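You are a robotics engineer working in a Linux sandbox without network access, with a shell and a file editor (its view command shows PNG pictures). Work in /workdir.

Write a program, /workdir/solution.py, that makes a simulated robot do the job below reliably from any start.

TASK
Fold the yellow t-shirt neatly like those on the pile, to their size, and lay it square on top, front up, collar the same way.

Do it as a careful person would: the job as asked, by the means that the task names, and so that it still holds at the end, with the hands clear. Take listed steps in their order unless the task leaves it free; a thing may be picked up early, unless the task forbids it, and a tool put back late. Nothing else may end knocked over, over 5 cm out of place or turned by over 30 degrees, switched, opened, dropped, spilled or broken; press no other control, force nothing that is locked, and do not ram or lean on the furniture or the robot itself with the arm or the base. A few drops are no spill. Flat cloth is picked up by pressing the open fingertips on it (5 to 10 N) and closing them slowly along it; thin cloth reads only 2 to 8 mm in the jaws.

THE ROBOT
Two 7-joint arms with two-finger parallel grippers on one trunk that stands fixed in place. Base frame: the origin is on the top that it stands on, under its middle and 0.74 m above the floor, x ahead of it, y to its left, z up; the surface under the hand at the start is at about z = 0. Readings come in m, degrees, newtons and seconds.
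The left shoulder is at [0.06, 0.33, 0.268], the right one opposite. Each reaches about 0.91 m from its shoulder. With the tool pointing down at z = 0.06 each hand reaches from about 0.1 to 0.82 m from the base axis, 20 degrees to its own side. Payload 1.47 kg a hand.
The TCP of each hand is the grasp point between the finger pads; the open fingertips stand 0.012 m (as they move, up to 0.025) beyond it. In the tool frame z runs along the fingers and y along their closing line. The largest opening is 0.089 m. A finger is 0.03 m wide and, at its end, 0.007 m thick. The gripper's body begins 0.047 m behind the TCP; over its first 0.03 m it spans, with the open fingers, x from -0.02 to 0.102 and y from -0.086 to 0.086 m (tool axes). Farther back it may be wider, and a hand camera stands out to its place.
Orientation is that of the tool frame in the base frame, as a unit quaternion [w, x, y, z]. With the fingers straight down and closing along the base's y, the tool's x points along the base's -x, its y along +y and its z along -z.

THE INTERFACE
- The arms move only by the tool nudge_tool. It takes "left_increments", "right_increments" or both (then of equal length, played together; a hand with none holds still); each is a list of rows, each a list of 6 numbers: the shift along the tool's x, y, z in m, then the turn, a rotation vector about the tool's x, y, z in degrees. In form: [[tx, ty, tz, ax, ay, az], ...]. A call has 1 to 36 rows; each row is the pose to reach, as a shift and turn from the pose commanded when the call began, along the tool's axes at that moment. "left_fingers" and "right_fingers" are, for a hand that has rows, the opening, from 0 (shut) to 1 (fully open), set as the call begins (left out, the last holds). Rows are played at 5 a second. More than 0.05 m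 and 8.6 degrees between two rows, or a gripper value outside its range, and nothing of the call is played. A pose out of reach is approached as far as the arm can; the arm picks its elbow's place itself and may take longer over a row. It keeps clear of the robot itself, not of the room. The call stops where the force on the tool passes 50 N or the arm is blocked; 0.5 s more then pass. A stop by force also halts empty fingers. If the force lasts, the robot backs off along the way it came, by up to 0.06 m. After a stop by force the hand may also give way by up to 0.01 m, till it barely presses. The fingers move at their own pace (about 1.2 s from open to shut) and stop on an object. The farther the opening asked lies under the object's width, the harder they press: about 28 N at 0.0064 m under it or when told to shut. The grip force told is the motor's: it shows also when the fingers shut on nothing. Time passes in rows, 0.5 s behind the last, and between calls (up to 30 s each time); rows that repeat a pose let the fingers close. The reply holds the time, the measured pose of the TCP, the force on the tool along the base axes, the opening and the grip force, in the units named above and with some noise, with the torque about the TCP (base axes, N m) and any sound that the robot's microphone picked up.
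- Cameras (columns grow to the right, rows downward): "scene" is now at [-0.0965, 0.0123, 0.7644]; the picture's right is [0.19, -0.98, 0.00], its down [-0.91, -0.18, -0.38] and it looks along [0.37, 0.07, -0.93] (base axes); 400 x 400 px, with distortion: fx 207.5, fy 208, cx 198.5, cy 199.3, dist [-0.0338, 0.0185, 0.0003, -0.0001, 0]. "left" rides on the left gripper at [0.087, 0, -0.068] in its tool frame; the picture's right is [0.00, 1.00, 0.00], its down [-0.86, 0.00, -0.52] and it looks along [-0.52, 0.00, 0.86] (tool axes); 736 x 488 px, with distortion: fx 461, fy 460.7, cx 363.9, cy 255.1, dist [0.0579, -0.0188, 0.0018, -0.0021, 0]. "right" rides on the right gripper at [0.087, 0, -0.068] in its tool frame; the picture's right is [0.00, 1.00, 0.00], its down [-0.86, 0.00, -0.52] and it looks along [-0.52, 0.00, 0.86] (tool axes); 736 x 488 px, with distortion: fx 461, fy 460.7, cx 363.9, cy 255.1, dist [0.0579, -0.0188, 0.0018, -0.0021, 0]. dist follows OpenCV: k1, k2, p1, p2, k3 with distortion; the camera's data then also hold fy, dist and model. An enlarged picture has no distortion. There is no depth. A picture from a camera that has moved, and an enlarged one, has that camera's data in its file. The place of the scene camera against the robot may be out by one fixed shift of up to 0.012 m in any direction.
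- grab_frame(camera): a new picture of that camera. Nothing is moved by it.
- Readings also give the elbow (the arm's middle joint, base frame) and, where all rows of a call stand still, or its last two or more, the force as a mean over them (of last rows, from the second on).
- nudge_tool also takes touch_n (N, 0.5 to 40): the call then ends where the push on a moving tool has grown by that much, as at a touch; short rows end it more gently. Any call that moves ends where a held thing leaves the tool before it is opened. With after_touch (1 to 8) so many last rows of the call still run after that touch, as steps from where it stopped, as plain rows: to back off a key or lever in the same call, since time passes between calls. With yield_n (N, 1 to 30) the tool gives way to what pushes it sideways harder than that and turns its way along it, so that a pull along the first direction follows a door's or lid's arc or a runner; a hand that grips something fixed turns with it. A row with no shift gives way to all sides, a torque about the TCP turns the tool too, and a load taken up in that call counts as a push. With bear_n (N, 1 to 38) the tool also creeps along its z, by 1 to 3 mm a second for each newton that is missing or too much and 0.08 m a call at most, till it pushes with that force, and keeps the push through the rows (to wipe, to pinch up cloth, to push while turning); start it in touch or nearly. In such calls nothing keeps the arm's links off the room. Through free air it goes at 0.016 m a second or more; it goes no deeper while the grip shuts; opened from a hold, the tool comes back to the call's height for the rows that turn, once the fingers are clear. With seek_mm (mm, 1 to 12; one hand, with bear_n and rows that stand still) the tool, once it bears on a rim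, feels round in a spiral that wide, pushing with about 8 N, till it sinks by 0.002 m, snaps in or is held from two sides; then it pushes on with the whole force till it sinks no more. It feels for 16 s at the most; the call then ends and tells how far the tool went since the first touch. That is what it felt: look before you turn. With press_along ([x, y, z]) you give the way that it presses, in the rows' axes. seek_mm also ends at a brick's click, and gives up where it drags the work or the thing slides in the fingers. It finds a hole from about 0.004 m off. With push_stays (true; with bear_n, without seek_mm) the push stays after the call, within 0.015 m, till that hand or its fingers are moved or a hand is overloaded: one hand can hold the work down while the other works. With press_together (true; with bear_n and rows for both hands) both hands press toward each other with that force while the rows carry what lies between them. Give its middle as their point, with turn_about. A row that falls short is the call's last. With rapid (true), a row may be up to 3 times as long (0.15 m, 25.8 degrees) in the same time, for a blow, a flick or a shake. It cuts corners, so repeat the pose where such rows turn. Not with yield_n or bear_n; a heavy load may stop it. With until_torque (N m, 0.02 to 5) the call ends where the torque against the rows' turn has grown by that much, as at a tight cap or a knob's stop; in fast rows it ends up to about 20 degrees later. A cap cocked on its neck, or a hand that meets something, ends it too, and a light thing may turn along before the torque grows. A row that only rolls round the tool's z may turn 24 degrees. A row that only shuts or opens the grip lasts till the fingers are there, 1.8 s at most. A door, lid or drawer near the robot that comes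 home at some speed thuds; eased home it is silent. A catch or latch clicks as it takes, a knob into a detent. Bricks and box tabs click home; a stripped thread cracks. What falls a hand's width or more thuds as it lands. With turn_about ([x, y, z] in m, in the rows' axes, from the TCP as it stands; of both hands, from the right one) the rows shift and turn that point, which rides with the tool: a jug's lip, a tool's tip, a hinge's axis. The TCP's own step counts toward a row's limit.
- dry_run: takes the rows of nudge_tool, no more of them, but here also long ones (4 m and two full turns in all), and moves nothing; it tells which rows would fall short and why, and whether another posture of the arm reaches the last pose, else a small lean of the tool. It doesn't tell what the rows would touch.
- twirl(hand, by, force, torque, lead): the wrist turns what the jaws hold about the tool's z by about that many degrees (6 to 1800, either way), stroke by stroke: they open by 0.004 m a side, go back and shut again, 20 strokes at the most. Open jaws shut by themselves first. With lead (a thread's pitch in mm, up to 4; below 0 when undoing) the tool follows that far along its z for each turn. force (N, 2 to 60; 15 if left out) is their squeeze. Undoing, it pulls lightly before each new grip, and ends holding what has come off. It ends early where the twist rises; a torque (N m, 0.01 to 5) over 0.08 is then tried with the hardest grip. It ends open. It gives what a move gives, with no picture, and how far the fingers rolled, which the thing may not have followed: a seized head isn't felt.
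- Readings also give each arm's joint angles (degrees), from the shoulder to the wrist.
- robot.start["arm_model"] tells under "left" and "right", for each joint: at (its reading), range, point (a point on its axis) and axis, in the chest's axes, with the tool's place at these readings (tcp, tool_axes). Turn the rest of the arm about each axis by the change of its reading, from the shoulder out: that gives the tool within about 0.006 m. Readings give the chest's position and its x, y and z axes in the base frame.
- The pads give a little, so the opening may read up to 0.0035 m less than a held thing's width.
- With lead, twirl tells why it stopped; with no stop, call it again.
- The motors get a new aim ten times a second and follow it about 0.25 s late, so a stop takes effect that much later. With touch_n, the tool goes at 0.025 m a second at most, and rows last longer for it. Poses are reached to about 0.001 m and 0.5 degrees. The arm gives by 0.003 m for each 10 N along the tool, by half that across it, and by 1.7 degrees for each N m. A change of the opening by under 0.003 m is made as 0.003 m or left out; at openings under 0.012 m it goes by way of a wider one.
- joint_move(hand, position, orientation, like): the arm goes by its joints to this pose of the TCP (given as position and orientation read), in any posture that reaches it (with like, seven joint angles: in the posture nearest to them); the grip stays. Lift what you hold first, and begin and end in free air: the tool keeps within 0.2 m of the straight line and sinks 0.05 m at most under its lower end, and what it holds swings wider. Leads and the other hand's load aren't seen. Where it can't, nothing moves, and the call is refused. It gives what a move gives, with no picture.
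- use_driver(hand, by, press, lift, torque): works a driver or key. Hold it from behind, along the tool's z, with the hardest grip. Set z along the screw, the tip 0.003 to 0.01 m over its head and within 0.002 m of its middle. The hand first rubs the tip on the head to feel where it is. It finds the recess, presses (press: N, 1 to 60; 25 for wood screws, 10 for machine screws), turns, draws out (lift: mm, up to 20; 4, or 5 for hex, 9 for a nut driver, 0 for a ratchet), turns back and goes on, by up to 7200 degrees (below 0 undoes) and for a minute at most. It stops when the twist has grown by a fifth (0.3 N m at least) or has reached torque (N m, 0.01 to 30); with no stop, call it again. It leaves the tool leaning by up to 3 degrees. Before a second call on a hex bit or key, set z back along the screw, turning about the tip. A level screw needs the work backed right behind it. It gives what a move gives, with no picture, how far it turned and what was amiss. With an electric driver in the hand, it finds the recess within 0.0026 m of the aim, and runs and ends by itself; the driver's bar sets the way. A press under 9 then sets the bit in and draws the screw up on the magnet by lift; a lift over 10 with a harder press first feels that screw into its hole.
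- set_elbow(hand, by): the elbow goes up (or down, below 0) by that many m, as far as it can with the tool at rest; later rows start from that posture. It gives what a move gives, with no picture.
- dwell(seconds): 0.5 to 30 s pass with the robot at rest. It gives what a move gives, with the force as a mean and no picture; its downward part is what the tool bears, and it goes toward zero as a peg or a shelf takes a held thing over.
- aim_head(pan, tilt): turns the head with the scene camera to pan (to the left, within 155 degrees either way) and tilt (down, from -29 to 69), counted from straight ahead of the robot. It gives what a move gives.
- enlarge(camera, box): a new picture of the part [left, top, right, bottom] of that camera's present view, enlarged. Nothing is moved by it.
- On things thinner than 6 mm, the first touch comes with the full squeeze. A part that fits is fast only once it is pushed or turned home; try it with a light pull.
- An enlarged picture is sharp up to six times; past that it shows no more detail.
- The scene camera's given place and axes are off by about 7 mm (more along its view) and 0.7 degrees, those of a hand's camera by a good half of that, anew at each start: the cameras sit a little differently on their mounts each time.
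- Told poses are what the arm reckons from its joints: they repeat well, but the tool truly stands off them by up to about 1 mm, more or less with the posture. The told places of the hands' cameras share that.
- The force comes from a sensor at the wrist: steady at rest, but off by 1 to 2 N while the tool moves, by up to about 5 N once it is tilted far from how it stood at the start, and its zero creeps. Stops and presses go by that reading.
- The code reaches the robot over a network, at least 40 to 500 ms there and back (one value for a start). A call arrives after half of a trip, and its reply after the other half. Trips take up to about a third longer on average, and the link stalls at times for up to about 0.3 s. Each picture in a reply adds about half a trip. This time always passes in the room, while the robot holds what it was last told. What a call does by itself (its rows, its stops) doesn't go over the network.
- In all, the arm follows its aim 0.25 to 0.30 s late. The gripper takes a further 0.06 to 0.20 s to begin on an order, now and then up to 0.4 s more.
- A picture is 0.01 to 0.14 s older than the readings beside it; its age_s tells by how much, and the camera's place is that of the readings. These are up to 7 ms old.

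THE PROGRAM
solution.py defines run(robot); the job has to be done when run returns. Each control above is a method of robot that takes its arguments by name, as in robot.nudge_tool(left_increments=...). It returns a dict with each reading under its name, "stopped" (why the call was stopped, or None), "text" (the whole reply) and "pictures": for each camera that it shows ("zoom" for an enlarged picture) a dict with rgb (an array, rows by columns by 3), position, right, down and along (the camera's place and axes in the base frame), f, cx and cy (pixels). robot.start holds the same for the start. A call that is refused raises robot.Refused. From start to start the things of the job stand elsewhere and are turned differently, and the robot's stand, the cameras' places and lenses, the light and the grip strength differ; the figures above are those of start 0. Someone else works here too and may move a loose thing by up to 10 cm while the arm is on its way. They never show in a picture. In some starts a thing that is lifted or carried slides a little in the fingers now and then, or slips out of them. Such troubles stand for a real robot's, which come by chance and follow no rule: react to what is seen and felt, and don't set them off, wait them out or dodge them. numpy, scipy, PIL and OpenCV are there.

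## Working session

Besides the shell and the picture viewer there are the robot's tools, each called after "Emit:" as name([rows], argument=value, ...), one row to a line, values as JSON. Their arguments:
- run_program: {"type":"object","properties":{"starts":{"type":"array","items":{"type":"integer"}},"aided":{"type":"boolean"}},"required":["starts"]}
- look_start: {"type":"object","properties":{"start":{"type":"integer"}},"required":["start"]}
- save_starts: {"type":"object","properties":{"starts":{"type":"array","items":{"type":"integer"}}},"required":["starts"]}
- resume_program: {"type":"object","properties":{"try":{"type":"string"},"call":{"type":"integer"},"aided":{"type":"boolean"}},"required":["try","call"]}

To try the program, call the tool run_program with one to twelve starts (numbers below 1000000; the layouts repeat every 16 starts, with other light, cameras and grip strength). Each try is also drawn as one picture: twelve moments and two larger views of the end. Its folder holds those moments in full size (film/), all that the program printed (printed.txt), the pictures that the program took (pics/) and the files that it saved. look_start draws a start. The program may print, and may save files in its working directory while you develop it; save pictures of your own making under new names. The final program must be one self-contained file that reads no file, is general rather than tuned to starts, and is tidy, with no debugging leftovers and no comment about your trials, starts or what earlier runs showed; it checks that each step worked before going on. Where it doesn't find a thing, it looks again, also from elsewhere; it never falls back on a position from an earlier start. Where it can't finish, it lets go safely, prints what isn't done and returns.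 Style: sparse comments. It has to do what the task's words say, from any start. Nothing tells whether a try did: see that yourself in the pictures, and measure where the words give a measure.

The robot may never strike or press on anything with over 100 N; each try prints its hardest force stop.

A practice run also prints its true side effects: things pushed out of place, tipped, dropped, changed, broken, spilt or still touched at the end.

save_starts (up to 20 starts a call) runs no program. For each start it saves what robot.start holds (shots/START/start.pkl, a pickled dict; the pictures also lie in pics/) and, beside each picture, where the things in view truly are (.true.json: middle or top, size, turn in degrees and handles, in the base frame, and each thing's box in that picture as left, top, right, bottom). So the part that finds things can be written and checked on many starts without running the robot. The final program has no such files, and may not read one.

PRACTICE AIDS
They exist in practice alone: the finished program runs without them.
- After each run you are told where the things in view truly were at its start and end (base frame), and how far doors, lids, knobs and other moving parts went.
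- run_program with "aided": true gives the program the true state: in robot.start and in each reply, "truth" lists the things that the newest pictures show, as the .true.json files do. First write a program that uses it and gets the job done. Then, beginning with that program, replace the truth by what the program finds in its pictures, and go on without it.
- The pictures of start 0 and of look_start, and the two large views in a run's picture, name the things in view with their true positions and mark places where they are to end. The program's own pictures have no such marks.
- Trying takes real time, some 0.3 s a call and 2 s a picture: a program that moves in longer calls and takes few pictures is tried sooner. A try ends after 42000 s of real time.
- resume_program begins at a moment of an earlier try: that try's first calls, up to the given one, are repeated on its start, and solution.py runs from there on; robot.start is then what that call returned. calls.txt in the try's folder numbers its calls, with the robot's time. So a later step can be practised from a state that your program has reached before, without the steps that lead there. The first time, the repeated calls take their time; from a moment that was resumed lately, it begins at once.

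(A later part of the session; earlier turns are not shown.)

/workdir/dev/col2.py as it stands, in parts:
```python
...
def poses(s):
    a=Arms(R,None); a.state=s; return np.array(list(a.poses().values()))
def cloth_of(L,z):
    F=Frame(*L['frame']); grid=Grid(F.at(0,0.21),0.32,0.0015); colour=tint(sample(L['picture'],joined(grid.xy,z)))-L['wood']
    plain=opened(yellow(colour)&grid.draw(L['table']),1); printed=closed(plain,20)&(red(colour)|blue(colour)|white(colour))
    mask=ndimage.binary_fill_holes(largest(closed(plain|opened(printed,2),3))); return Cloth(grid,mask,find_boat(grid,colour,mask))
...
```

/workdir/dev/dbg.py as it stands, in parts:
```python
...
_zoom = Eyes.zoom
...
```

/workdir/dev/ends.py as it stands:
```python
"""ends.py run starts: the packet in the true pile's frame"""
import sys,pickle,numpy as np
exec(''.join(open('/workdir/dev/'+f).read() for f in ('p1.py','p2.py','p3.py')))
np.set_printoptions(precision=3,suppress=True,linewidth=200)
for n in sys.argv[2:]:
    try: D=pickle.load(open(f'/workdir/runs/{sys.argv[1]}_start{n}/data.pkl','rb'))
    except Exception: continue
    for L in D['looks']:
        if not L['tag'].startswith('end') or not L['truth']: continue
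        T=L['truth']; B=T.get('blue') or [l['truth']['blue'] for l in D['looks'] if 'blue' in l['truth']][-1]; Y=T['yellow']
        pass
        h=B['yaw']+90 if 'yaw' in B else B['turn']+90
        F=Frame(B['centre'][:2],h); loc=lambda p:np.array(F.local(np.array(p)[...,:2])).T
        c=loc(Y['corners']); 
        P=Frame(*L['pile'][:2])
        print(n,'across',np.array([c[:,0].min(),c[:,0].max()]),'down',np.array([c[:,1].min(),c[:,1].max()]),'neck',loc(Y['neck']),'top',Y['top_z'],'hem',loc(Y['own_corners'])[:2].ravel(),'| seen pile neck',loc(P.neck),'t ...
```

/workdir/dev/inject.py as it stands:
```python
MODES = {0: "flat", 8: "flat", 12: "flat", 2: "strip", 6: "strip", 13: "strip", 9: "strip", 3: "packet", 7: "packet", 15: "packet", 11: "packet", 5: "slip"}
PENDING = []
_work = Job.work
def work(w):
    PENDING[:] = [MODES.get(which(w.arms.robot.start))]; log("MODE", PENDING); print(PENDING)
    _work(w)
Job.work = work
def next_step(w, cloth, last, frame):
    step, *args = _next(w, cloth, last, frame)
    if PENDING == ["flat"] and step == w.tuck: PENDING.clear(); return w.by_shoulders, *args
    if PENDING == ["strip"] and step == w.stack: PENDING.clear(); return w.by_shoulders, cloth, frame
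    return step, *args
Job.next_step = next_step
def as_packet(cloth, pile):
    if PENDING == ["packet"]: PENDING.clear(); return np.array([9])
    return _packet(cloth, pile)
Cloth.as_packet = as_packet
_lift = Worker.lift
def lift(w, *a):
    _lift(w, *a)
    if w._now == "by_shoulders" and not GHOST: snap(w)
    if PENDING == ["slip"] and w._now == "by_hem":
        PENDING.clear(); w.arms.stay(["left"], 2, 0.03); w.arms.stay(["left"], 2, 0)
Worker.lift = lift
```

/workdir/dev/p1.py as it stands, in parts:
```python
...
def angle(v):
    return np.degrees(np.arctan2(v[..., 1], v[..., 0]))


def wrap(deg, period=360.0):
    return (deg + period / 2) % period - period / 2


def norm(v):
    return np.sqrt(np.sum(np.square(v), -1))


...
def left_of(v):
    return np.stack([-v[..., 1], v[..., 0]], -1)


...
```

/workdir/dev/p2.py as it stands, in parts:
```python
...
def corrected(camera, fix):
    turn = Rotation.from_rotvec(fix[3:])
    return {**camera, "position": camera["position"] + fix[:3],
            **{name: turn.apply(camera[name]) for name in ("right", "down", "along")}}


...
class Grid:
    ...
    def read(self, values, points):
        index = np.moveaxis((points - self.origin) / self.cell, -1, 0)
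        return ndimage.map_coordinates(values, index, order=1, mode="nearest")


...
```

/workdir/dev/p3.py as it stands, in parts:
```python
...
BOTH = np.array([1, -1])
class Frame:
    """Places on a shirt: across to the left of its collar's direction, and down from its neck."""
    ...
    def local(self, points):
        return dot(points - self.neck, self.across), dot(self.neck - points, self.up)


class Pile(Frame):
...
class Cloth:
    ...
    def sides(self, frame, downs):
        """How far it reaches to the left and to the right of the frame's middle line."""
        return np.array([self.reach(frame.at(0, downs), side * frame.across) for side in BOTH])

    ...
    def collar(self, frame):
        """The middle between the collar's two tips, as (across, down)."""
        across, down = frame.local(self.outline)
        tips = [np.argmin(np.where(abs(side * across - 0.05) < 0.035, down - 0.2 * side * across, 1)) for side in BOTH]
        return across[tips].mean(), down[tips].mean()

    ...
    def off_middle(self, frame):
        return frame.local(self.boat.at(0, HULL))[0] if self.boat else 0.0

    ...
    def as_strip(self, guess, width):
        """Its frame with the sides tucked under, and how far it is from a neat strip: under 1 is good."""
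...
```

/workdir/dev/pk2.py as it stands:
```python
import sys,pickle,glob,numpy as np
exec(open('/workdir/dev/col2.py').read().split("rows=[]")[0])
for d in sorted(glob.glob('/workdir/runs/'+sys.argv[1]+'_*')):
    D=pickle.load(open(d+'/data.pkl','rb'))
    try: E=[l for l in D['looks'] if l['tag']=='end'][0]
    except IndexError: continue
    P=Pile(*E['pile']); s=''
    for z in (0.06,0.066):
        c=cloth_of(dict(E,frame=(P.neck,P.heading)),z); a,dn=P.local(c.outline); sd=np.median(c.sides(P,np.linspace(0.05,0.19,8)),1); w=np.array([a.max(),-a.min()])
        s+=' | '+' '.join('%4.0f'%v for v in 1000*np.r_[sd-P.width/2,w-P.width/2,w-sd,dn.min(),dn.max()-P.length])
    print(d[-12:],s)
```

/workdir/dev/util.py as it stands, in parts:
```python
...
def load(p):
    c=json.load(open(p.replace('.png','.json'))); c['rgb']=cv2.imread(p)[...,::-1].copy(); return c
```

```bash
cd /workdir; python3 dev/ends.py 017 48 51 52 53 56 59 60 61 62 71 79 86 | cut -c1-150; python3 dev/ends.py 019 139 | cut -c1-150;  python3 dev/pk2.py 018; python3 - <<'EOF'
import pickle
D=pickle.load(open('/workdir/runs/019_start139/data.pkl','rb'))
print(D['looks'][-1]['truth'])
EOF
```

```text
48 across [-0.092  0.094] down [-0.1   0.12] neck [ 0.017 -0.102] top 0.08 hem [ 0.021 -0.044 -0.046 -0.03 ] | seen pile neck [ 0.001 -0.111] turn 0.3
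48 across [-0.092  0.094] down [-0.1   0.12] neck [ 0.017 -0.102] top 0.08 hem [ 0.021 -0.044 -0.046 -0.03 ] | seen pile neck [ 0.001 -0.111] turn 0.3
51 across [-0.087  0.081] down [-0.109  0.11 ] neck [-0.006 -0.109] top 0.078 hem [ 0.047 -0.055 -0.039 -0.052] | seen pile neck [ 0.001 -0.116] turn 
51 across [-0.087  0.082] down [-0.104  0.117] neck [-0.007 -0.108] top 0.074 hem [ 0.048 -0.056 -0.042 -0.052] | seen pile neck [ 0.    -0.116] turn 
52 across [-0.097  0.088] down [-0.104  0.111] neck [ 0.002 -0.11 ] top 0.077 hem [ 0.037 -0.068 -0.022 -0.053] | seen pile neck [ 0.001 -0.114] turn 
52 across [-0.097  0.088] down [-0.104  0.111] neck [ 0.002 -0.11 ] top 0.077 hem [ 0.037 -0.068 -0.022 -0.053] | seen pile neck [ 0.001 -0.114] turn 
53 across [-0.096  0.077] down [-0.123  0.113] neck [ 0.021 -0.11 ] top 0.08 hem [ 0.043 -0.058 -0.026 -0.032] | seen pile neck [ 0.003 -0.117] turn 1
53 across [-0.096  0.077] down [-0.123  0.113] neck [ 0.021 -0.11 ] top 0.08 hem [ 0.043 -0.058 -0.026 -0.032] | seen pile neck [ 0.003 -0.117] turn 1
56 across [-0.089  0.098] down [-0.105  0.114] neck [-0.002 -0.104] top 0.078 hem [ 0.066 -0.056 -0.06  -0.063] | seen pile neck [ 0.001 -0.114] turn 
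56 across [-0.089  0.1  ] down [-0.104  0.116] neck [-0.001 -0.104] top 0.073 hem [ 0.068 -0.058 -0.06  -0.065] | seen pile neck [ 0.001 -0.115] turn 
59 across [-0.104  0.072] down [-0.122  0.107] neck [ 0.002 -0.112] top 0.084 hem [ 0.046 -0.06  -0.029 -0.057] | seen pile neck [ 0.002 -0.116] turn 
59 across [-0.104  0.072] down [-0.122  0.107] neck [ 0.002 -0.112] top 0.084 hem [ 0.046 -0.06  -0.029 -0.057] | seen pile neck [ 0.002 -0.116] turn 
60 across [-0.105  0.08 ] down [-0.1    0.109] neck [-0.018 -0.106] top 0.083 hem [ 0.039 -0.048 -0.07  -0.074] | seen pile neck [ 0.001 -0.115] turn 
60 across [-0.105  0.08 ] down [-0.1    0.109] neck [-0.018 -0.106] top 0.083 hem [ 0.039 -0.048 -0.07  -0.074] | seen pile neck [ 0.001 -0.115] turn 
61 across [-0.09   0.091] down [-0.093  0.116] neck [ 0.003 -0.1  ] top 0.079 hem [ 0.036 -0.043 -0.024 -0.038] | seen pile neck [ 0.003 -0.111] turn 
61 across [-0.093  0.09 ] down [-0.092  0.122] neck [ 0.002 -0.101] top 0.073 hem [ 0.035 -0.045 -0.024 -0.039] | seen pile neck [ 0.003 -0.111] turn 
62 across [-0.094  0.092] down [-0.114  0.112] neck [ 0.004 -0.105] top 0.079 hem [ 0.065 -0.046 -0.059 -0.041] | seen pile neck [ 0.001 -0.114] turn 
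62 across [-0.095  0.093] down [-0.115  0.121] neck [ 0.003 -0.106] top 0.076 hem [ 0.065 -0.047 -0.061 -0.045] | seen pile neck [ 0.001 -0.115] turn 
71 across [-0.091  0.104] down [-0.098  0.107] neck [ 0.018 -0.101] top 0.078 hem [ 0.099 -0.048 -0.039 -0.062] | seen pile neck [-0.001 -0.114] turn 
71 across [-0.091  0.104] down [-0.098  0.107] neck [ 0.018 -0.101] top 0.078 hem [ 0.099 -0.048 -0.039 -0.062] | seen pile neck [-0.001 -0.114] turn 
79 across [-0.104  0.078] down [-0.094  0.119] neck [-0.007 -0.098] top 0.078 hem [ 0.068 -0.046 -0.018 -0.051] | seen pile neck [-0.    -0.111] turn 
79 across [-0.104  0.079] down [-0.093  0.126] neck [-0.006 -0.097] top 0.07 hem [ 0.069 -0.047 -0.018 -0.052] | seen pile neck [-0.    -0.111] turn 0
86 across [-0.115  0.076] down [-0.091  0.12 ] neck [-0.007 -0.099] top 0.082 hem [ 0.035 -0.044 -0.049 -0.059] | seen pile neck [-0.002 -0.112] turn 
86 across [-0.115  0.076] down [-0.091  0.12 ] neck [-0.007 -0.099] top 0.082 hem [ 0.035 -0.044 -0.049 -0.059] | seen pile neck [-0.002 -0.112] turn 
139 across [-0.094  0.096] down [-0.097  0.115] neck [ 0.009 -0.107] top 0.073 hem [ 0.041 -0.062 -0.021 -0.049] | seen pile neck [ 0.001 -0.114] turn
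139 across [-0.09   0.091] down [-0.106  0.117] neck [ 0.012 -0.105] top 0.074 hem [ 0.03  -0.045 -0.04  -0.033] | seen pile neck [ 0.001 -0.114] turn
018_start101  |   -4    0   -4    9    1    8  -14    8 |   -4   -2   -3    7    1    9  -18    3
018_start102  |   -4   -9    6   -7    9    2    0   11 |    0  -15   10  -13   10    3    3   11
018_start103  |    6   -4   23    1   17    4   -2    8 |   10   -9   27   -5   17    4   -2    6
018_start104  |    3   -2   15    7   12    9  -11    5 |    5   -5   17    4   12    9  -12    2
018_start105  |   -7    3   -4   10    3    7  -10    7 |   -6   -1   -4    7    2    8  -12    4
018_start107  |    0   -0    7    4    7    5  -10    7 |    2   -4    8    1    6    5  -12    2
018_start108  |    1    1   14   14   13   13   -5    7 |    1   -2   15   11   14   13   -6    2
018_start109  |   -6    5   -2    8    3    2   -2   14 |   -5    4   -2    6    2    2    2   16
018_start110  |    1    5   11    7   10    2   -9    3 |   -1    4   10    7   11    3  -11   -1
018_start111  |   -0    2    4    3    5    1    1   13 |   -1    0    5    1    6    1    4   15
018_start112  |   -5    3    4    5    9    1    2   13 |   -4    1    4    3    8    2    5   14
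018_start114  |    5   -2   18    0   13    2  -12    8 |    7   -6   20   -4   14    3  -14    4
{'yellow': {'name': 'yellow t-shirt', 'centre': [0.32, 0.33, 0.055], 'corners': [[0.421, 0.261, 0.058], [0.404, 0.42, 0.059], [0.193, 0.41, 0.047], [0.209, 0.232, 0.05]], 'top_z': 0.074, 'own_corners': [[0.258, 0.294, 0.049], [0.268, 0.365, 0.054], [0.237, 0.308, 0.055], [0.275, 0.352, 0.047]], 'lies_open': 0.29, 'neck': [0.197, 0.31, 0.043]}, 'blue': {'name': 'folded blue t-shirt', 'centre': [0.302, 0.326, 0.031], 'size': [0.189, 0.229, 0.021], 'yaw': 92.0, 'tilt': 0, 'foot_top_z': [0.021, 0.042]}, 'green': {'name': 'folded green t-shirt', 'centre': [0.291, 0.321, 0.01], 'size': [0.189, 0.229, 0.021], 'yaw': 90.0, 'tilt': 0, 'foot_top_z': [-0.002, 0.022]}}
```

```bash
cd /workdir; cat dev/wid.py; sed -n 1,40p dev/col2.py; ls runs | sed 's/_start.*//' | uniq -c | tr '\n' ' '; grep -n "^TOE\|^HALF\|^PANEL\|STACK_BITE =" runs/01[4-8]_start*/solution.py | sed 's/_start[0-9]*//' | sort -u | cut -c1-140
```

```text
"""wid.py RUNGLOB: widths of strip and packet along the shirt"""
import sys,pickle,glob,numpy as np
exec(open('/workdir/dev/col2.py').read().split("rows=[]")[0])
rows=[]
for d in sorted(glob.glob('/workdir/runs/'+sys.argv[1]+'_*')):
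    D=pickle.load(open(d+'/data.pkl','rb')); C=D['calls']
    try: S=[l for l in D['looks'] if l['tag']=='strip'][-1]; E=[l for l in D['looks'] if l['tag']=='photo a top'][0]
    except IndexError: continue
    s=cloth_of(S,0.012); g=s.as_strip(s.boat,0.189)[0]; sw=s.sides(g,np.array([0.05,0.1,0.15,0.2,0.237,0.3,0.38])).sum(0)
    shut=[i for i,c_ in enumerate(C) if c_[1].get('left_fingers')==0 and c_[1].get('right_fingers')==0 and 'bear_n' in c_[1]]
    k=shut[-1]; q=poses(C[k][2]); P=Frame(*E['pile'][:2])
    grid=Grid(P.at(0,0.115),0.16,0.001); rgb=sample(E['picture'],joined(grid.xy,0.057)); col=tint(rgb); lit=rgb.max(-1)>70
    col-=np.median(col[lit&(norm(grid.xy-P.at(0,0.115))>0.155)],0); y=opened(yellow(col)&lit,2); a,dn=P.local(grid.xy[y])
    pw=[np.ptp(a[abs(dn-t)<0.004]) for t in (0.05,0.1,0.15,0.2,0.22)]
    hull=cv2.convexHull(grid.xy[y].astype(np.float32)); r=cv2.minAreaRect(hull)[1]
    row=np.r_[1000*np.r_[sw,norm(q[0,:2]-q[1,:2]),pw,min(r),max(r)],100*cv2.contourArea(hull)/r[0]/r[1]]; rows.append(row)
    print(d[-3:],' '.join('%4.0f'%v+(' |' if i in(6,7,12) else '') for i,v in enumerate(row)))
print(np.median(rows,0))
import sys,pickle,glob,numpy as np
exec(''.join(open('/workdir/dev/'+f).read() for f in ('p1.py','p2.py','p3.py')))
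np.set_printoptions(precision=1,suppress=True,linewidth=250)
class R: start=None
def poses(s):
    a=Arms(R,None); a.state=s; return np.array(list(a.poses().values()))
def cloth_of(L,z):
    F=Frame(*L['frame']); grid=Grid(F.at(0,0.21),0.32,0.0015); colour=tint(sample(L['picture'],joined(grid.xy,z)))-L['wood']
    plain=opened(yellow(colour)&grid.draw(L['table']),1); printed=closed(plain,20)&(red(colour)|blue(colour)|white(colour))
    mask=ndimage.binary_fill_holes(largest(closed(plain|opened(printed,2),3))); return Cloth(grid,mask,find_boat(grid,colour,mask))
rows=[]
for d in sorted(glob.glob('/workdir/runs/'+sys.argv[1]+'_*')):
    D=pickle.load(open(d+'/data.pkl','rb')); C=D['calls']
    L=[l for l in D['looks'] if l['tag']=='hem laid'][-1]; S=[l for l in D['looks'] if l['tag']=='strip'][-1]
    c=cloth_of(L,0.008); f,fl=c.as_flat(c.boat); Y=L['truth']['yellow']
    shut=[i for i,c_ in enumerate(C) if c_[1].get('left_fingers')==0 and c_[1].get('right_fingers')==0 and 'bear_n' in c_[1]]
    k=[i for i in shut if i<shut[-1]-5][-1]
    q=poses(C[k][2]); u,v=f.local(q[:,:2]); o=np.argmin(v); side=np.sign(u[o]); tn=f.local(np.array(Y['neck'][:2]))
    s=cloth_of(S,0.012); g=s.as_strip(s.boat,0.189)[0]; sn=g.local(np.array(S['truth']['yellow']['neck'][:2]))[0]
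    r=min(i for i,c_ in enumerate(C) if i>k and c_[1].get('left_fingers') and 'bear_n' not in c_[1]); e=poses(C[r-1][2])[o]
    hn=side*(g.local(e[:2])[0]-sn)
    N=480; U,V=np.meshgrid(np.linspace(0.16,-0.16,N),np.linspace(-0.03,0.13,N//2)); im=sample(L['picture'],joined(f.at(U,V),0.006)).copy()
    px=lambda a,b:(int((0.16-a)/0.32*N),int((b+0.03)/0.32*N))
    for t in (-1,1): cv2.rectangle(im,px(u[o]+t*0.02,v[o]-0.015),px(u[o]+t*0.027,v[o]+0.015),(255,0,0),1)
    cv2.circle(im,px(*tn),3,(0,150,0),-1); cv2.line(im,px(0,-0.03),px(0,-0.01),(0,0,255))
    row=1000*np.array([-side*sn,side*(u[o]-tn[0]),hn,v[o]-tn[1],C[k][2][HANDS[o]+'_width'],C[r-1][2][HANDS[o]+'_width'],-side*s.off_middle(g),-side*c.off_middle(f)])
    cv2.putText(im,"%s %+.0f"%(d[-2:],row[0]),(3,16),0,0.6,(255,0,0),2); rows.append((row[0],d[-2:],side,row,im))
rows.sort(key=lambda r:r[0]); print('offset away from held | pinch-neck before, after | down | w before, after | boat in strip, flat')
for r in rows: print(r[1],r[2],r[3])
R_=np.array([r[3] for r in rows]); print(R_.mean(0),R_.std(0)); np.set_printoptions(precision=2); print(np.corrcoef(R_.T)[0])
ims=[r[4] for r in rows]; ims+=[0*ims[0]]*(-len(ims)%4)
cv2.imwrite('/tmp/m.png',np.vstack([np.hstack(ims[i:i+4]) for i in range(0,len(ims),4)])[...,::-1])
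      1 003       3 004       1 005       8 006      12 008      12 009      12 010      12 011      12 012      12 013      12 014      12 015      12 016      12 017      12 018      12 019 runs/014/solution.py:403:HALF_SHIRT = np.array([(0.054, 0), (0.13, 0.04), (0.215, 0.085), (0.185, 0.175), (0.157, 0.18), (0.157, LENGTH)])
runs/014/solution.py:911:HALF = 0.088            # of the folded width
runs/014/solution.py:914:TUCK_BITE, STACK_BITE = 0.04, 0.06      # the jaws' opening before they pinch
runs/014/solution.py:915:PANEL = 2 * HALF - TUCK_BITE / 2 + 0.02
runs/015/solution.py:406:HALF_SHIRT = np.array([(0.054, 0), (0.13, 0.04), (0.215, 0.085), (0.185, 0.175), (0.157, 0.18), (0.157, LENGTH)])
runs/015/solution.py:919:TUCK_BITE, STACK_BITE = 0.04, 0.06      # the jaws' opening before they pinch
runs/015/solution.py:920:HALF = 0.078            # from the middle line to the pinch for the first side fold
runs/015/solution.py:921:PANEL = 0.157           # from that pinch to the other side fold
runs/015/solution.py:922:TOE = 7                 # fingers that point inward keep the tucked sides shut while the strip hangs
runs/016/solution.py:406:HALF_SHIRT = np.array([(0.054, 0), (0.13, 0.04), (0.215, 0.085), (0.185, 0.175), (0.157, 0.18), (0.157, LENGTH)])
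runs/016/solution.py:937:TUCK_BITE, STACK_BITE = 0.04, 0.06      # the jaws' opening before they pinch
runs/016/solution.py:938:HALF = 0.077            # from the middle line to the pinch for the first side fold
runs/016/solution.py:939:PANEL = 0.156           # from that pinch to the other side fold
runs/016/solution.py:940:TOE = 7                 # fingers that point inward keep the tucked sides shut while the strip hangs
runs/017/solution.py:406:HALF_SHIRT = np.array([(0.054, 0), (0.13, 0.04), (0.215, 0.085), (0.185, 0.175), (0.157, 0.18), (0.157, LENGTH)])
runs/017/solution.py:937:TUCK_BITE, STACK_BITE = 0.04, 0.06      # the jaws' opening before they pinch
runs/017/solution.py:938:HALF = 0.077            # from the middle line to the pinch for the first side fold
runs/017/solution.py:939:PANEL = 0.156           # from that pinch to the other side fold
runs/017/solution.py:940:TOE = 7                 # fingers that point inward keep the tucked sides shut while the strip hangs
runs/018/solution.py:406:HALF_SHIRT = np.array([(0.054, 0), (0.13, 0.04), (0.215, 0.085), (0.185, 0.175), (0.157, 0.18), (0.157, LENGTH)])
runs/018/solution.py:952:TUCK_BITE, STACK_BITE = 0.04, 0.06      # the jaws' opening before they pinch
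runs/018/solution.py:953:HALF = 0.077            # from the middle line to the pinch for the first side fold
runs/018/solution.py:954:PANEL = 0.156           # from that pinch to the other side fold
runs/018/solution.py:955:TOE = 7                 # fingers that point inward keep the tucked sides shut while the strip hangs
```

```bash
cd /workdir; cat > dev/taper.py <<'EOF'
"""taper.py RUNS...: widening of the shoulders in the last step"""
import sys,pickle,glob,json,numpy as np
exec(open('/workdir/dev/col2.py').read().split("rows=[]")[0])
def endpic(d,D):
    E=[l for l in D['looks'] if l['tag']=='end']
    if E: return E[-1]
    L=[l for l in D['looks'] if 'pile' in l][-1]; f=sorted(glob.glob(d+'/pics/*_zoom.json'))[-3]
    cam={k:np.array(v) for k,v in json.load(open(f)).items()}; cam['rgb']=cv2.imread(f[:-4]+'png')[...,::-1].copy()
    return dict(L,picture=corrected(cam,L['fix']))
rows=[]
for run in sys.argv[1:]:
  for d in sorted(glob.glob('/workdir/runs/'+run+'_*')):
    D=pickle.load(open(d+'/data.pkl','rb')); C=D['calls']
    if d.endswith('141'): continue
    try: S=[l for l in D['looks'] if l['tag']=='strip'][-1]; E=endpic(d,D)
    except Exception as e: print(d,e); continue
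    P=Pile(*E['pile']); s=cloth_of(S,0.01)
    if not s.boat: continue
    g=s.as_strip(s.boat,0.189)[0]
    c=cloth_of(dict(E,frame=(P.neck,P.heading)),0.057)
    shut=[i for i,c_ in enumerate(C) if (c_[1].get('left_fingers')==0 or c_[1].get('right_fingers')==0) and 'bear_n' in c_[1]]
    k=shut[-1]; r=min(i for i,c_ in enumerate(C) if i>k and c_[1].get('left_fingers'))
    q0=poses(C[k][2]); o=np.argsort(-g.local(q0[:,:2])[0]); q0=q0[o]
    hang=[poses(c_[2])[o] for c_ in C[k+1:r] if c_[0]=='nudge_tool']; q1=[q for q in hang if q[0,2]>0.28][-1]; q2=hang[-1]
    def feats(q):
        a=q[0,:2]-q[1,:2]; a/=norm(a); ahead=left_of(a)
        return -BOTH*(q[:,4:]@a), BOTH*wrap(q[:,3]-angle(a),180), q[:,4:]@ahead
    t0,y0,b0=feats(q0); t1,y1,b1=feats(q1); t2,y2,b2=feats(q2)
    kt=[i for i in shut if i<k-8][-1]; held=np.sign(np.mean([l for l in [Frame(*[l for l in D['looks'] if l['tag'].endswith('laid')][-1]['frame']).local(poses(C[kt][2])[:,:2])[0]]]))
    sd=np.array([0.045,0.06,0.075]); ss=s.sides(g,sd).mean(1)-BOTH*g.local(q0[:,:2])[0]; sf=s.sides(g,np.array([0.22,0.237])).mean(1)-BOTH*g.local(q0[:,:2])[0]
    hq=BOTH*P.local(q2[:,:2])[0]
    ps=c.sides(P,sd).mean(1)-hq; pm=c.sides(P,np.array([0.1,0.115,0.13])).mean(1)-hq; pf=c.sides(P,np.array([0.19,0.2])).mean(1)-hq
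    view=P.local(E['picture']['position'][:2])[0]
    Y=(S['truth'] or {}).get('yellow'); cuff=np.sort(abs(g.local(np.array(Y['own_corners'])[2:,:2])[0])) if Y else [np.nan]*2
    rows.append([int(run),int(d.split('start')[1]),*(1000*np.r_[ss.sum(),sf.sum(),ps.sum(),pm.sum(),pf.sum(),norm(q2[0,:2]-q2[1,:2])]),(t1-t0).sum(),(y1-y0).sum(),(t2-t0).sum(),(y2-y0).sum(),abs(y0).sum(),y0.sum(),(b1-b0).sum(),1000*(ps-ss)[0 if held>0 else 1],1000*(ps-ss)[1 if held>0 else 0],100*view,C[r][2]['time_s']-C[k][2]['time_s']])
    print(' '.join('%5.0f'%v for v in rows[-1]))
print('  run start strS  strF  pkS   pkM   pkF   gap  toeH  yawH  toeE  yawE |y0|   y0  backH dHeld dOther view  time')
R_=np.array(rows); np.set_printoptions(precision=2); print(R_.mean(0)); print(R_.std(0)); 
print(np.corrcoef(np.c_[R_[:,4]-R_[:,2],R_].T)[0,1:]); pickle.dump(R_,open('/tmp/taper.pkl','wb'))
EOF
python3 dev/taper.py 016 017 018 019
```

```text
   16    33    38    38    62    66    48   128    14    15    14     0     2    -0   -30    17     7    36    35
   16    34    43    44    61    55    48   128    16    17    14     0     2     0   -24    14     4    37    24
   16    40    43    46    82    70    52   127    13    25    14     2    10    10   -13    22    17    32    25
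   16    41    44    45    74    69    48   130    13     6    13     0    12     9   -41    11    19    18    25
   16    42    35    46    75    64    44   129    14     0    14     0     4     1   -42    14    26    13    26
   16    43    42    50    89    73    48   127    -8     2    -9    -5     2     0   -16    24    24    30    23
   16    44    45    51    79    74    49   123   -11     0    -9    -8     4     1   -22    27     7    27    24
   16    46    42    45    81    74    53   130     5     3    13    -0    12    12   -32    22    17    -5    27
   16    54    47    49    88    87    72   121     0    -1    -8     7     2    -1    -9    23    19    59    20
   16    55    47    51    94    84    70   123   -14     2   -14     1     0     0    -3    22    25    56    23
   16    63    37    40    73    71    41   122    -6    -4    -0   -20     4    -0     3    20    15    15    19
   16    70    41    47    71    75    65   121     0    -1   -12     2     0     0     5    14    16    59    16
   17    48    53    44    71    61    39   133    14     0    13    -9     1     0     5     2    15    17    19
   17    51    44    42    60    60    42   127    15     1    14     0     2    -0   -35    16    -0     3    24
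   17    52    42    47    75    63    47   129    14     0    14    -0     3    -0   -29    12    22    30    20
   17    53    40    38    65    61    41   128    14     0    14    -0     2     0   -32    16     9    10    24
   17    56    46    43    74    68    41   131    12    25    14     1     9     9   -13    11    17    32    25
   17    59    52    46    74    65    38   121    -9     2   -11    -5     1    -0   -15    13     9    29    28
   17    60    48    50    79    70    46   124   -11     1   -10    -9     4     0   -24    22    10    26    27
   17    61    42    45    57    62    46   126    13     0    14    -2     0    -0     2     4    11    16    18
   17    62    42    42    62    72    48   135     4     7    14     0     9     9   -30    18     1    -6    25
   17    71    46    47   102   104    71   121    -9     8   -12     1     1     0    -3    31    25    56    15
   17    79    48    47    75    82    59   124    -7    -5    -1   -20     2    -0     1     8    20    16    19
   17    86    47    50    83    83    60   120     0    -1   -13     2     1     0    -2    25    11    59    15
   18   101    42    44    66    60    45   127    15    -0    14     0     2    -0   -32    19     5    10    25
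   18   102    42    46    66    57    46   121    14     0    14     0     2     2     2     5    19    59    15
   18   103    44    52    90    70    57   123    14    -0    14     0     4     4     2    28    17    56    18
   18   104    40    44    66    62    44   134    20    14    24     1    23    23   -16    13    14    31    20
   18   105    40    48    68    60    44   126    13    -0    13     0    19    17   -42    23     6    19    22
   18   107    47    49    71    66    48   127    14     0    14    -0     3     3   -24    11    13    30    27
   18   108    53    51    93    72    52   121    14    -3    14     0     5     2   -55    21    20    26    26
   18   109    40    44    62    65    45   128    13    -0    13    -2     1    -0     1     1    21    16    19
   18   110    29    43    67    61    45   138    15    -0    25    -0    18    18   -35    17    21    -6    27
   18   111    46    51    59    73    53   123    13     1    14    -9     8    -2     0    -1    14    14    22
   18   112    41    46    63    66    48   127    14    -0    12    -7     2    -2     6     7    15    17    20
   18   114    44    47    80    67    53   126    14     0    13    -0     5     5   -16    20    16    39    20
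   19   128    39    38    61    55    48   128    13     0    14    -7     4    -4     4     6    17    17    20
   19   130    34    48    55    64    57   126    15     6    15     0    13    10   -27     4    17    37    21
   19   131    36    39    66    59    47   127    15    -0    14     0     3     0   -35    15    14     4    22
   19   133    41    47    82    71    55   127    14     0    13    -0     2    -1   -32    14    28    11    22
   19   134    38    51    71    65    53   131    14     0    14     0     3     1     2    -1    35    62    16
   19   135    45    46    63    81    59   121    14    -0    14     0     4     4     1     7    12    58    18
   19   136    42    42    70    71    50   131    22    13    24    -0    24    24   -14    16    12    30    20
   19   137    38    41    78    85    51   127    14    -0    13    -0    24    22   -43    13    27    18    26
   19   139    50    51    72    64    47   123    14    -0    14     0     5     5   -23     7    15    32    22
   19   140    45    50    86    73    57   125    14     0    14    -0     2     2   -34    22    19    26    24
   19   143    49    50    64    61    54   124    13     0    14    -9     9    -3     1    10     5    15    21
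  run start strS  strF  pkS   pkM   pkF   gap  toeH  yawH  toeE  yawE |y0|   y0  backH dHeld dOther view  time
[ 17.47  86.7   42.92  46.03  72.89  68.96  50.48 126.41   8.97   2.88   9.09  -1.97   5.78   3.77 -17.19  14.51  15.47  27.31  22.03]
[ 1.11 35.89  4.79  3.8  10.69  9.38  7.83  4.02  9.34  6.64 10.51  5.12  6.34  6.85 16.65  7.86  7.2  18.47  3.99]
[-0.22 -0.11 -0.08  0.29  0.9   0.59  0.48 -0.17 -0.4  -0.04 -0.39  0.23  0.01  0.11 -0.17  0.7   0.62  0.28 -0.02]
```

```bash
cd /workdir; cat > /tmp/cuff.py <<'EOF'
import sys,pickle,glob,json,numpy as np
exec(open('/workdir/dev/col2.py').read().split("rows=[]")[0])
for d in sorted(glob.glob('/workdir/runs/01[679]_*')):
    D=pickle.load(open(d+'/data.pkl','rb')); Ls=D['looks']
    for i,S in enumerate(Ls):
        if S['tag']!='strip': continue
        L=[l for l in Ls[:i] if l['tag'].endswith('laid')][-1]
        s=cloth_of(S,0.01); g,fl=s.as_strip(s.boat,0.189); f=Frame(*L['frame'])
        a=f.local(np.array(L['truth']['yellow']['own_corners'])[:,:2])[0]; b=g.local(np.array(S['truth']['yellow']['own_corners'])[:,:2])[0]
        print(d[-12:],'flat',1000*a,'strip (own side +)',1000*b*np.sign(a),'w %.0f'%(1000*s.sides(g,np.linspace(0.06,0.39,12)).sum(0).mean()),fl)
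EOF
python3 /tmp/cuff.py
```

```text
/016_start33 flat [ 127.9 -117.1 -239.9  151. ] strip (own side +) [ 30.7   9.4 -61.1 -39.2] w 167 [0.6 0.2 0.2 0.3]
/016_start34 flat [ 121.8 -125.8 -190.   150.5] strip (own side +) [ 26.3  12.9 -50.9 -56.8] w 170 [0.5 0.  0.4 0.4]
/016_start40 flat [ 123.3 -144.1 -219.1  166.1] strip (own side +) [ 21.2  28.4 -73.  -62.8] w 173 [0.4 0.2 0.4 0.5]
/016_start41 flat [ 124.5 -138.3 -204.2  158.7] strip (own side +) [ 23.3  24.1 -69.4 -68.5] w 174 [0.4 0.2 0.4 0.2]
/016_start42 flat [ 145.7 -118.9 -164.2  171.1] strip (own side +) [ 10.5  43.7 -68.  -79.4] w 170 [0.5 0.3 0.2 0.3]
/016_start43 flat [ 127.6 -153.2 -201.8  165.7] strip (own side +) [ 28.8   0.1 -67.2 -59. ] w 172 [0.5 0.1 0.2 0.4]
/016_start44 flat [ 128.6 -143.1 -177.7  163.6] strip (own side +) [ 23.6  29.8 -66.5 -60.8] w 174 [0.4 0.4 0.3 0. ]
/016_start46 flat [ 135.9 -145.9 -183.8  139.5] strip (own side +) [ 25.   14.4 -63.  -59.7] w 173 [0.5 0.3 0.3 0.4]
/016_start54 flat [ 123.7 -131.6 -199.6  155.8] strip (own side +) [ 17.7   6.6 -57.5 -71.2] w 170 [0.6 0.3 0.2 0.2]
/016_start55 flat [ 136.7 -139.7 -181.4  200.9] strip (own side +) [ 25.4  35.5 -66.3 -62.9] w 173 [0.5 0.2 0.1 0.3]
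/016_start63 flat [ 140.  -130.4 -201.9  192. ] strip (own side +) [ 33.   19.9 -21.9 -59.2] w 164 [0.7 0.6 0.  0.6]
/016_start70 flat [ 132.  -135.5 -187.   177.1] strip (own side +) [ 30.2   3.7 -52.6 -46. ] w 169 [0.6 0.1 0.3 0.3]
/017_start48 flat [ 134. -124. -169.  166.] strip (own side +) [ 13.8  26.8 -36.  -59.8] w 176 [0.4 0.6 0.1 0.9]
/017_start51 flat [ 126.2 -144.5 -156.6  169.4] strip (own side +) [ 36.9   9.  -69.5 -51.4] w 166 [0.7 0.2 0.3 0.3]
/017_start52 flat [ 123.8 -125.  -160.1  145.3] strip (own side +) [ 33.5   7.4 -71.4 -44.3] w 172 [0.5 0.2 0.3 0.6]
/017_start53 flat [ 141.  -126.1 -184.   143. ] strip (own side +) [ 38.1   9.  -54.3 -56.8] w 168 [0.6 0.2 0.3 0.1]
/017_start56 flat [ 143.9 -149.3 -187.8  163.2] strip (own side +) [ 27.1   6.3 -68.9 -62.5] w 171 [0.5 0.2 0.3 0.3]
/017_start59 flat [ 122.9 -123.3 -141.   168.6] strip (own side +) [ 20.    3.7 -50.5 -56.1] w 169 [0.6 0.4 0.4 0.4]
/017_start60 flat [ 117.3 -138.2 -189.3  187.8] strip (own side +) [  5.9  33.5 -67.6 -65.9] w 170 [0.5 0.2 0.5 0.3]
/017_start61 flat [ 149. -126. -195.  157.] strip (own side +) [ 34.3  19.4 -59.3 -67.2] w 173 [0.5 0.5 0.1 0.3]
/017_start62 flat [ 134.7 -135.9 -193.   155.6] strip (own side +) [ 38.4  33.2 -52.6 -56.8] w 178 [0.3 0.1 0.2 0.3]
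/017_start71 flat [ 127.5 -131.4 -207.1  171.7] strip (own side +) [ 28.3  16.7 -55.9 -65.4] w 170 [0.6 0.2 0.3 0.6]
/017_start79 flat [ 135.1 -165.  -216.8  169.9] strip (own side +) [ 26.5  15.8 -73.4 -69.5] w 172 [0.5 0.2 0.1 0.3]
/017_start86 flat [ 126.1 -128.  -181.1  195.8] strip (own side +) [ 23.3   3.3 -58.3 -59.2] w 169 [0.6 0.2 0.2 0.3]
019_start128 flat [ 160.1 -143.5 -158.1  143.1] strip (own side +) [ 17.8  34.9 -52.2 -62.8] w 170 [0.5 0.2 0.2 0.4]
019_start130 flat [ 129.6 -140.3 -147.2  175. ] strip (own side +) [ 22.1  31.1 -71.7 -70.3] w 171 [0.5 0.2 0.3 0. ]
019_start130 flat [ 113.9 -113.2 -132.   157.4] strip (own side +) [  7.3  48.7 -58.  -38.9] w 172 [0.5 0.2 0.4 0.1]
019_start131 flat [ 136.2 -135.3 -164.6  158.4] strip (own side +) [ 16.    9.4 -67.3 -60.1] w 166 [0.7 0.1 0.3 0.3]
019_start133 flat [ 139.9 -132.  -153.2  126.1] strip (own side +) [ 36.2   7.9 -68.9 -60.3] w 172 [0.5 0.1 0.6 0.1]
019_start134 flat [ 133.2 -132.1 -194.3  155.3] strip (own side +) [ 36.6   9.5 -60.  -46.3] w 169 [0.6 0.1 0.1 0.2]
019_start134 flat [ 129.7 -154.3 -240.1  216.5] strip (own side +) [ 51.1  36.5 -71.1 -51.2] w 182 [0.2 0.3 0.1 0.1]
019_start135 flat [ 139.3 -133.8 -198.2  179.4] strip (own side +) [ 31.   17.2 -72.8 -66.4] w 170 [0.5 0.3 0.1 0. ]
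019_start136 flat [ 119.8 -138.4 -166.8  215.9] strip (own side +) [  5.6  39.3 -56.  -67.9] w 174 [0.4 0.3 0.2 0.3]
019_start137 flat [ 148.5 -125.6 -172.5  187.2] strip (own side +) [ 41.4  43.1 -71.6 -53.6] w 174 [0.4 0.4 0.4 0.2]
019_start137 flat [ 136. -139. -161.  189.] strip (own side +) [ 12.6  31.1 -64.2 -76.4] w 165 [0.7 0.2 0.3 0. ]
019_start139 flat [ 117.6 -135.8 -164.2  178.3] strip (own side +) [ 38.9   8.7 -70.2 -56. ] w 172 [0.5 0.3 0.3 0.4]
019_start139 flat [ 153.3 -154.3  -71.   172.2] strip (own side +) [ 15.5  13.6  15.9 -68.4] w 172 [0.5 0.2 0.3 0.1]
019_start140 flat [ 154.5 -126.1 -150.2  151.4] strip (own side +) [ 22.   41.  -70.4 -61.8] w 177 [0.3 0.3 0.3 0.3]
019_start141 flat [ 140. -139. -219.  178.] strip (own side +) [ 27.1  16.5 -69.1 -65.8] w 171 [0.5 0.2 0.1 0. ]
019_start143 flat [ 134.8 -146.4 -168.2  179.9] strip (own side +) [ 42.6  17.6 -69.4 -62. ] w 176 [0.4 0.5 0.1 0.1]
```

```bash
cd /workdir/dev; mkdir -p old/e14; cp p?.py log.py inject.py dbg.py old/e14/; cat mock.py | head -120; cat sub.py
```

```text
import sys,pickle,os
os.chdir('/workdir/dev'); FLOOR=0.0
src=''.join(open(f).read() for f in ('p1.py','p2.py','p3.py','p4.py','p5.py','p6.py','dbg.py',sys.argv[1],'ghost.py'))
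L=pickle.load(open('layouts.pkl','rb')); os.chdir('/tmp'); exec(compile(src,'sol','exec'))
class Robot:
    class Refused(Exception): pass
    def __init__(s,n):
        s.start=pickle.load(open(f'/workdir/shots/{n}/start.pkl','rb')); s.start.setdefault('stopped',None); s.s=dict(s.start)
        s.start['truth']=[L[n]['Y']]; s.tw={h:SIDE[h]*s.s[h+'_joint angles'][6] for h in HANDS}
    def aim_head(s,**k): return s.s
    def joint_move(s,hand,position,orientation,like):
        s.s=dict(s.s); s.s[hand+'_position']=position; s.s[hand+'_orientation']=orientation; s.s[hand+'_joint angles']=like; s.s['time_s']+=3.5
        return s.s
    def nudge_tool(s,**k):
        s.s=dict(s.s); a=Arms(s,None); a.state=s.s
        for h in HANDS:
            rows=k.get(h+'_increments')
            if not rows: continue
            assert len(rows)<=36
            p,R=a.frame(h); lp,lR=p,R; head=a.pose(h)[3]
            for r in rows:
                q,Q=p+R.apply(r[:3]),R*Rotation.from_rotvec(r[3:],degrees=True)
                assert norm(q-lp)<=0.05 and np.degrees((lR.inv()*Q).magnitude())<=8.6,(norm(q-lp),np.degrees((lR.inv()*Q).magnitude()))
                lp,lR=q,Q; head+=wrap(angle(Q.apply([1,0,0]))-head)
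            x,y,z,w=Q.as_quat(); s.s[h+'_position']=q; s.s[h+'_orientation']=[w,x,y,z]; s.s[h+'_joint angles']=[0]*6+[SIDE[h]*(head-azimuth(h,q))]; n=len(rows)
        s.s['time_s']+=0.2*n+0.7
        return s.s
Arms.swivel=lambda s,h:0.0
for n in map(int,sys.argv[2:]):
    l=L[n]; _LOG=open(f'/tmp/mock{n}.txt','w'); t0=time.time()
    def set_up(w):
        w.arms.table=l['table']; w.park(); w.eyes.scene={'position':np.array([-.083,0,.77])}; w.eyes.last=w.eyes.shirt=None
    def look(w):
        w.pile=Pile(l['pile']+0.1145*unit(l['p']),l['p'],0.189,0.229); c=np.array(l['Y']['centre'][:2]); a,b=(np.array(p[:2]) for p in l['Y']['own_corners'][2:])
        e=unit(angle(b-a)+10); g=Grid(c,0.2,0.0015); return Cloth(g,g.draw(np.array([c+.12*e,c+.09*left_of(e),c-.125*e,c-.09*left_of(e)])),None)
    Worker.set_up=set_up; Job.mock_look=look; Eyes.carved=lambda s,c,h:c
    CALLS.clear(); DATA["frames"]=[]; r=Robot(n); run(r); pickle.dump(DATA['frames'],open(f'/tmp/frames{n}.pkl','wb')); _LOG.close(); txt=open(f'/tmp/mock{n}.txt').read()
    print(n,'sim %.0f cpu %.0f'%(r.s['time_s'],time.time()-t0)); lines=txt.splitlines()
    for i,x in enumerate(lines):
        if 'PLAN' in x or 'STEP' in x: print('  ',x,end='' if 'STEP' in x else '\n')
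        if 'FAULTS' in x: print('  ',x,lines[i+1][:50])
    worst=max((norm(a.pose(h)[4:]),h,i) for i,c in enumerate(CALLS) for a in [Arms(r,None)] if not setattr(a,"state",c[2]) for h in HANDS); print("   WORST lean %.0f %s %d"%worst)
    C=CALLS; k=max(i for i,c in enumerate(C) if c[1].get('left_fingers')==0); s=''
    for c in C[k:]:
        if c[0]!='nudge_tool': continue
        a=Arms(r,None); a.state=c[2]; q=np.array(list(a.poses().values())); a=(q[0,:2]-q[1,:2]); a/=norm(a); up=-left_of(a); yaw=wrap(q[:,3]-angle(a),180)
        s+='|z%.2f o %d %d b %d %d y %d %d'%(q[0,2],q[0,4:]@a,-q[1,4:]@a,*(q[:,4:]@up),*yaw)
        if c[1].get('left_fingers'): break
    print('   LEANS',s)
    if 'Traceback' in txt: print(txt[txt.index('Traceback'):])
def sub(f,a,b,n=1):
    s=open('/workdir/dev/'+f).read(); assert s.count(a)>=1,(f,a); open('/workdir/dev/'+f,'w').write(s.replace(a,b) if n==0 else s.replace(a,b,n))
```

```bash
cd /workdir; cat > /tmp/off.py <<'EOF'
import sys,pickle,glob,json,numpy as np
exec(open('/workdir/dev/col2.py').read().split("rows=[]")[0])
for run in ('016','017','018','019'):
  R_=[]
  for d in sorted(glob.glob('/workdir/runs/'+run+'_*')):
    D=pickle.load(open(d+'/data.pkl','rb')); Ls=D['looks']; C=D['calls']
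    if d.endswith('141'): continue
    S=[l for l in Ls if l['tag']=='strip'][-1]; L=[l for l in Ls if l['tag'].endswith('laid')][-1]
    s=cloth_of(S,0.01); g,fl=s.as_strip(s.boat,0.189)
    shut=[i for i,c_ in enumerate(C) if (c_[1].get('left_fingers')==0 or c_[1].get('right_fingers')==0) and 'bear_n' in c_[1]]
    kt=[i for i in shut if i<shut[-1]-8][-1]; side=np.sign(Frame(*L['frame']).local(poses(C[kt][2])[:,:2])[0].mean())
    R_.append(1000*side*np.array([s.off_middle(g), s.collar(g)[0], g.local(np.array(S['truth']['yellow']['neck'][:2]))[0] if S['truth'] else np.nan]))
  R_=np.array(R_); print(run,'toward held side: boat, collar, true neck',R_.mean(0),R_.std(0))
EOF
python3 /tmp/off.py
```

```text
016 toward held side: boat, collar, true neck [5.9 0.1 0.7] [4.8 5.8 7.4]
017 toward held side: boat, collar, true neck [8.5 2.1 0.6] [ 4.4 11.8 12.1]
018 toward held side: boat, collar, true neck [4.9 3.  nan] [5.5 5.4 nan]
019 toward held side: boat, collar, true neck [2.5 2.5 2.1] [3.9 6.  4.5]
```

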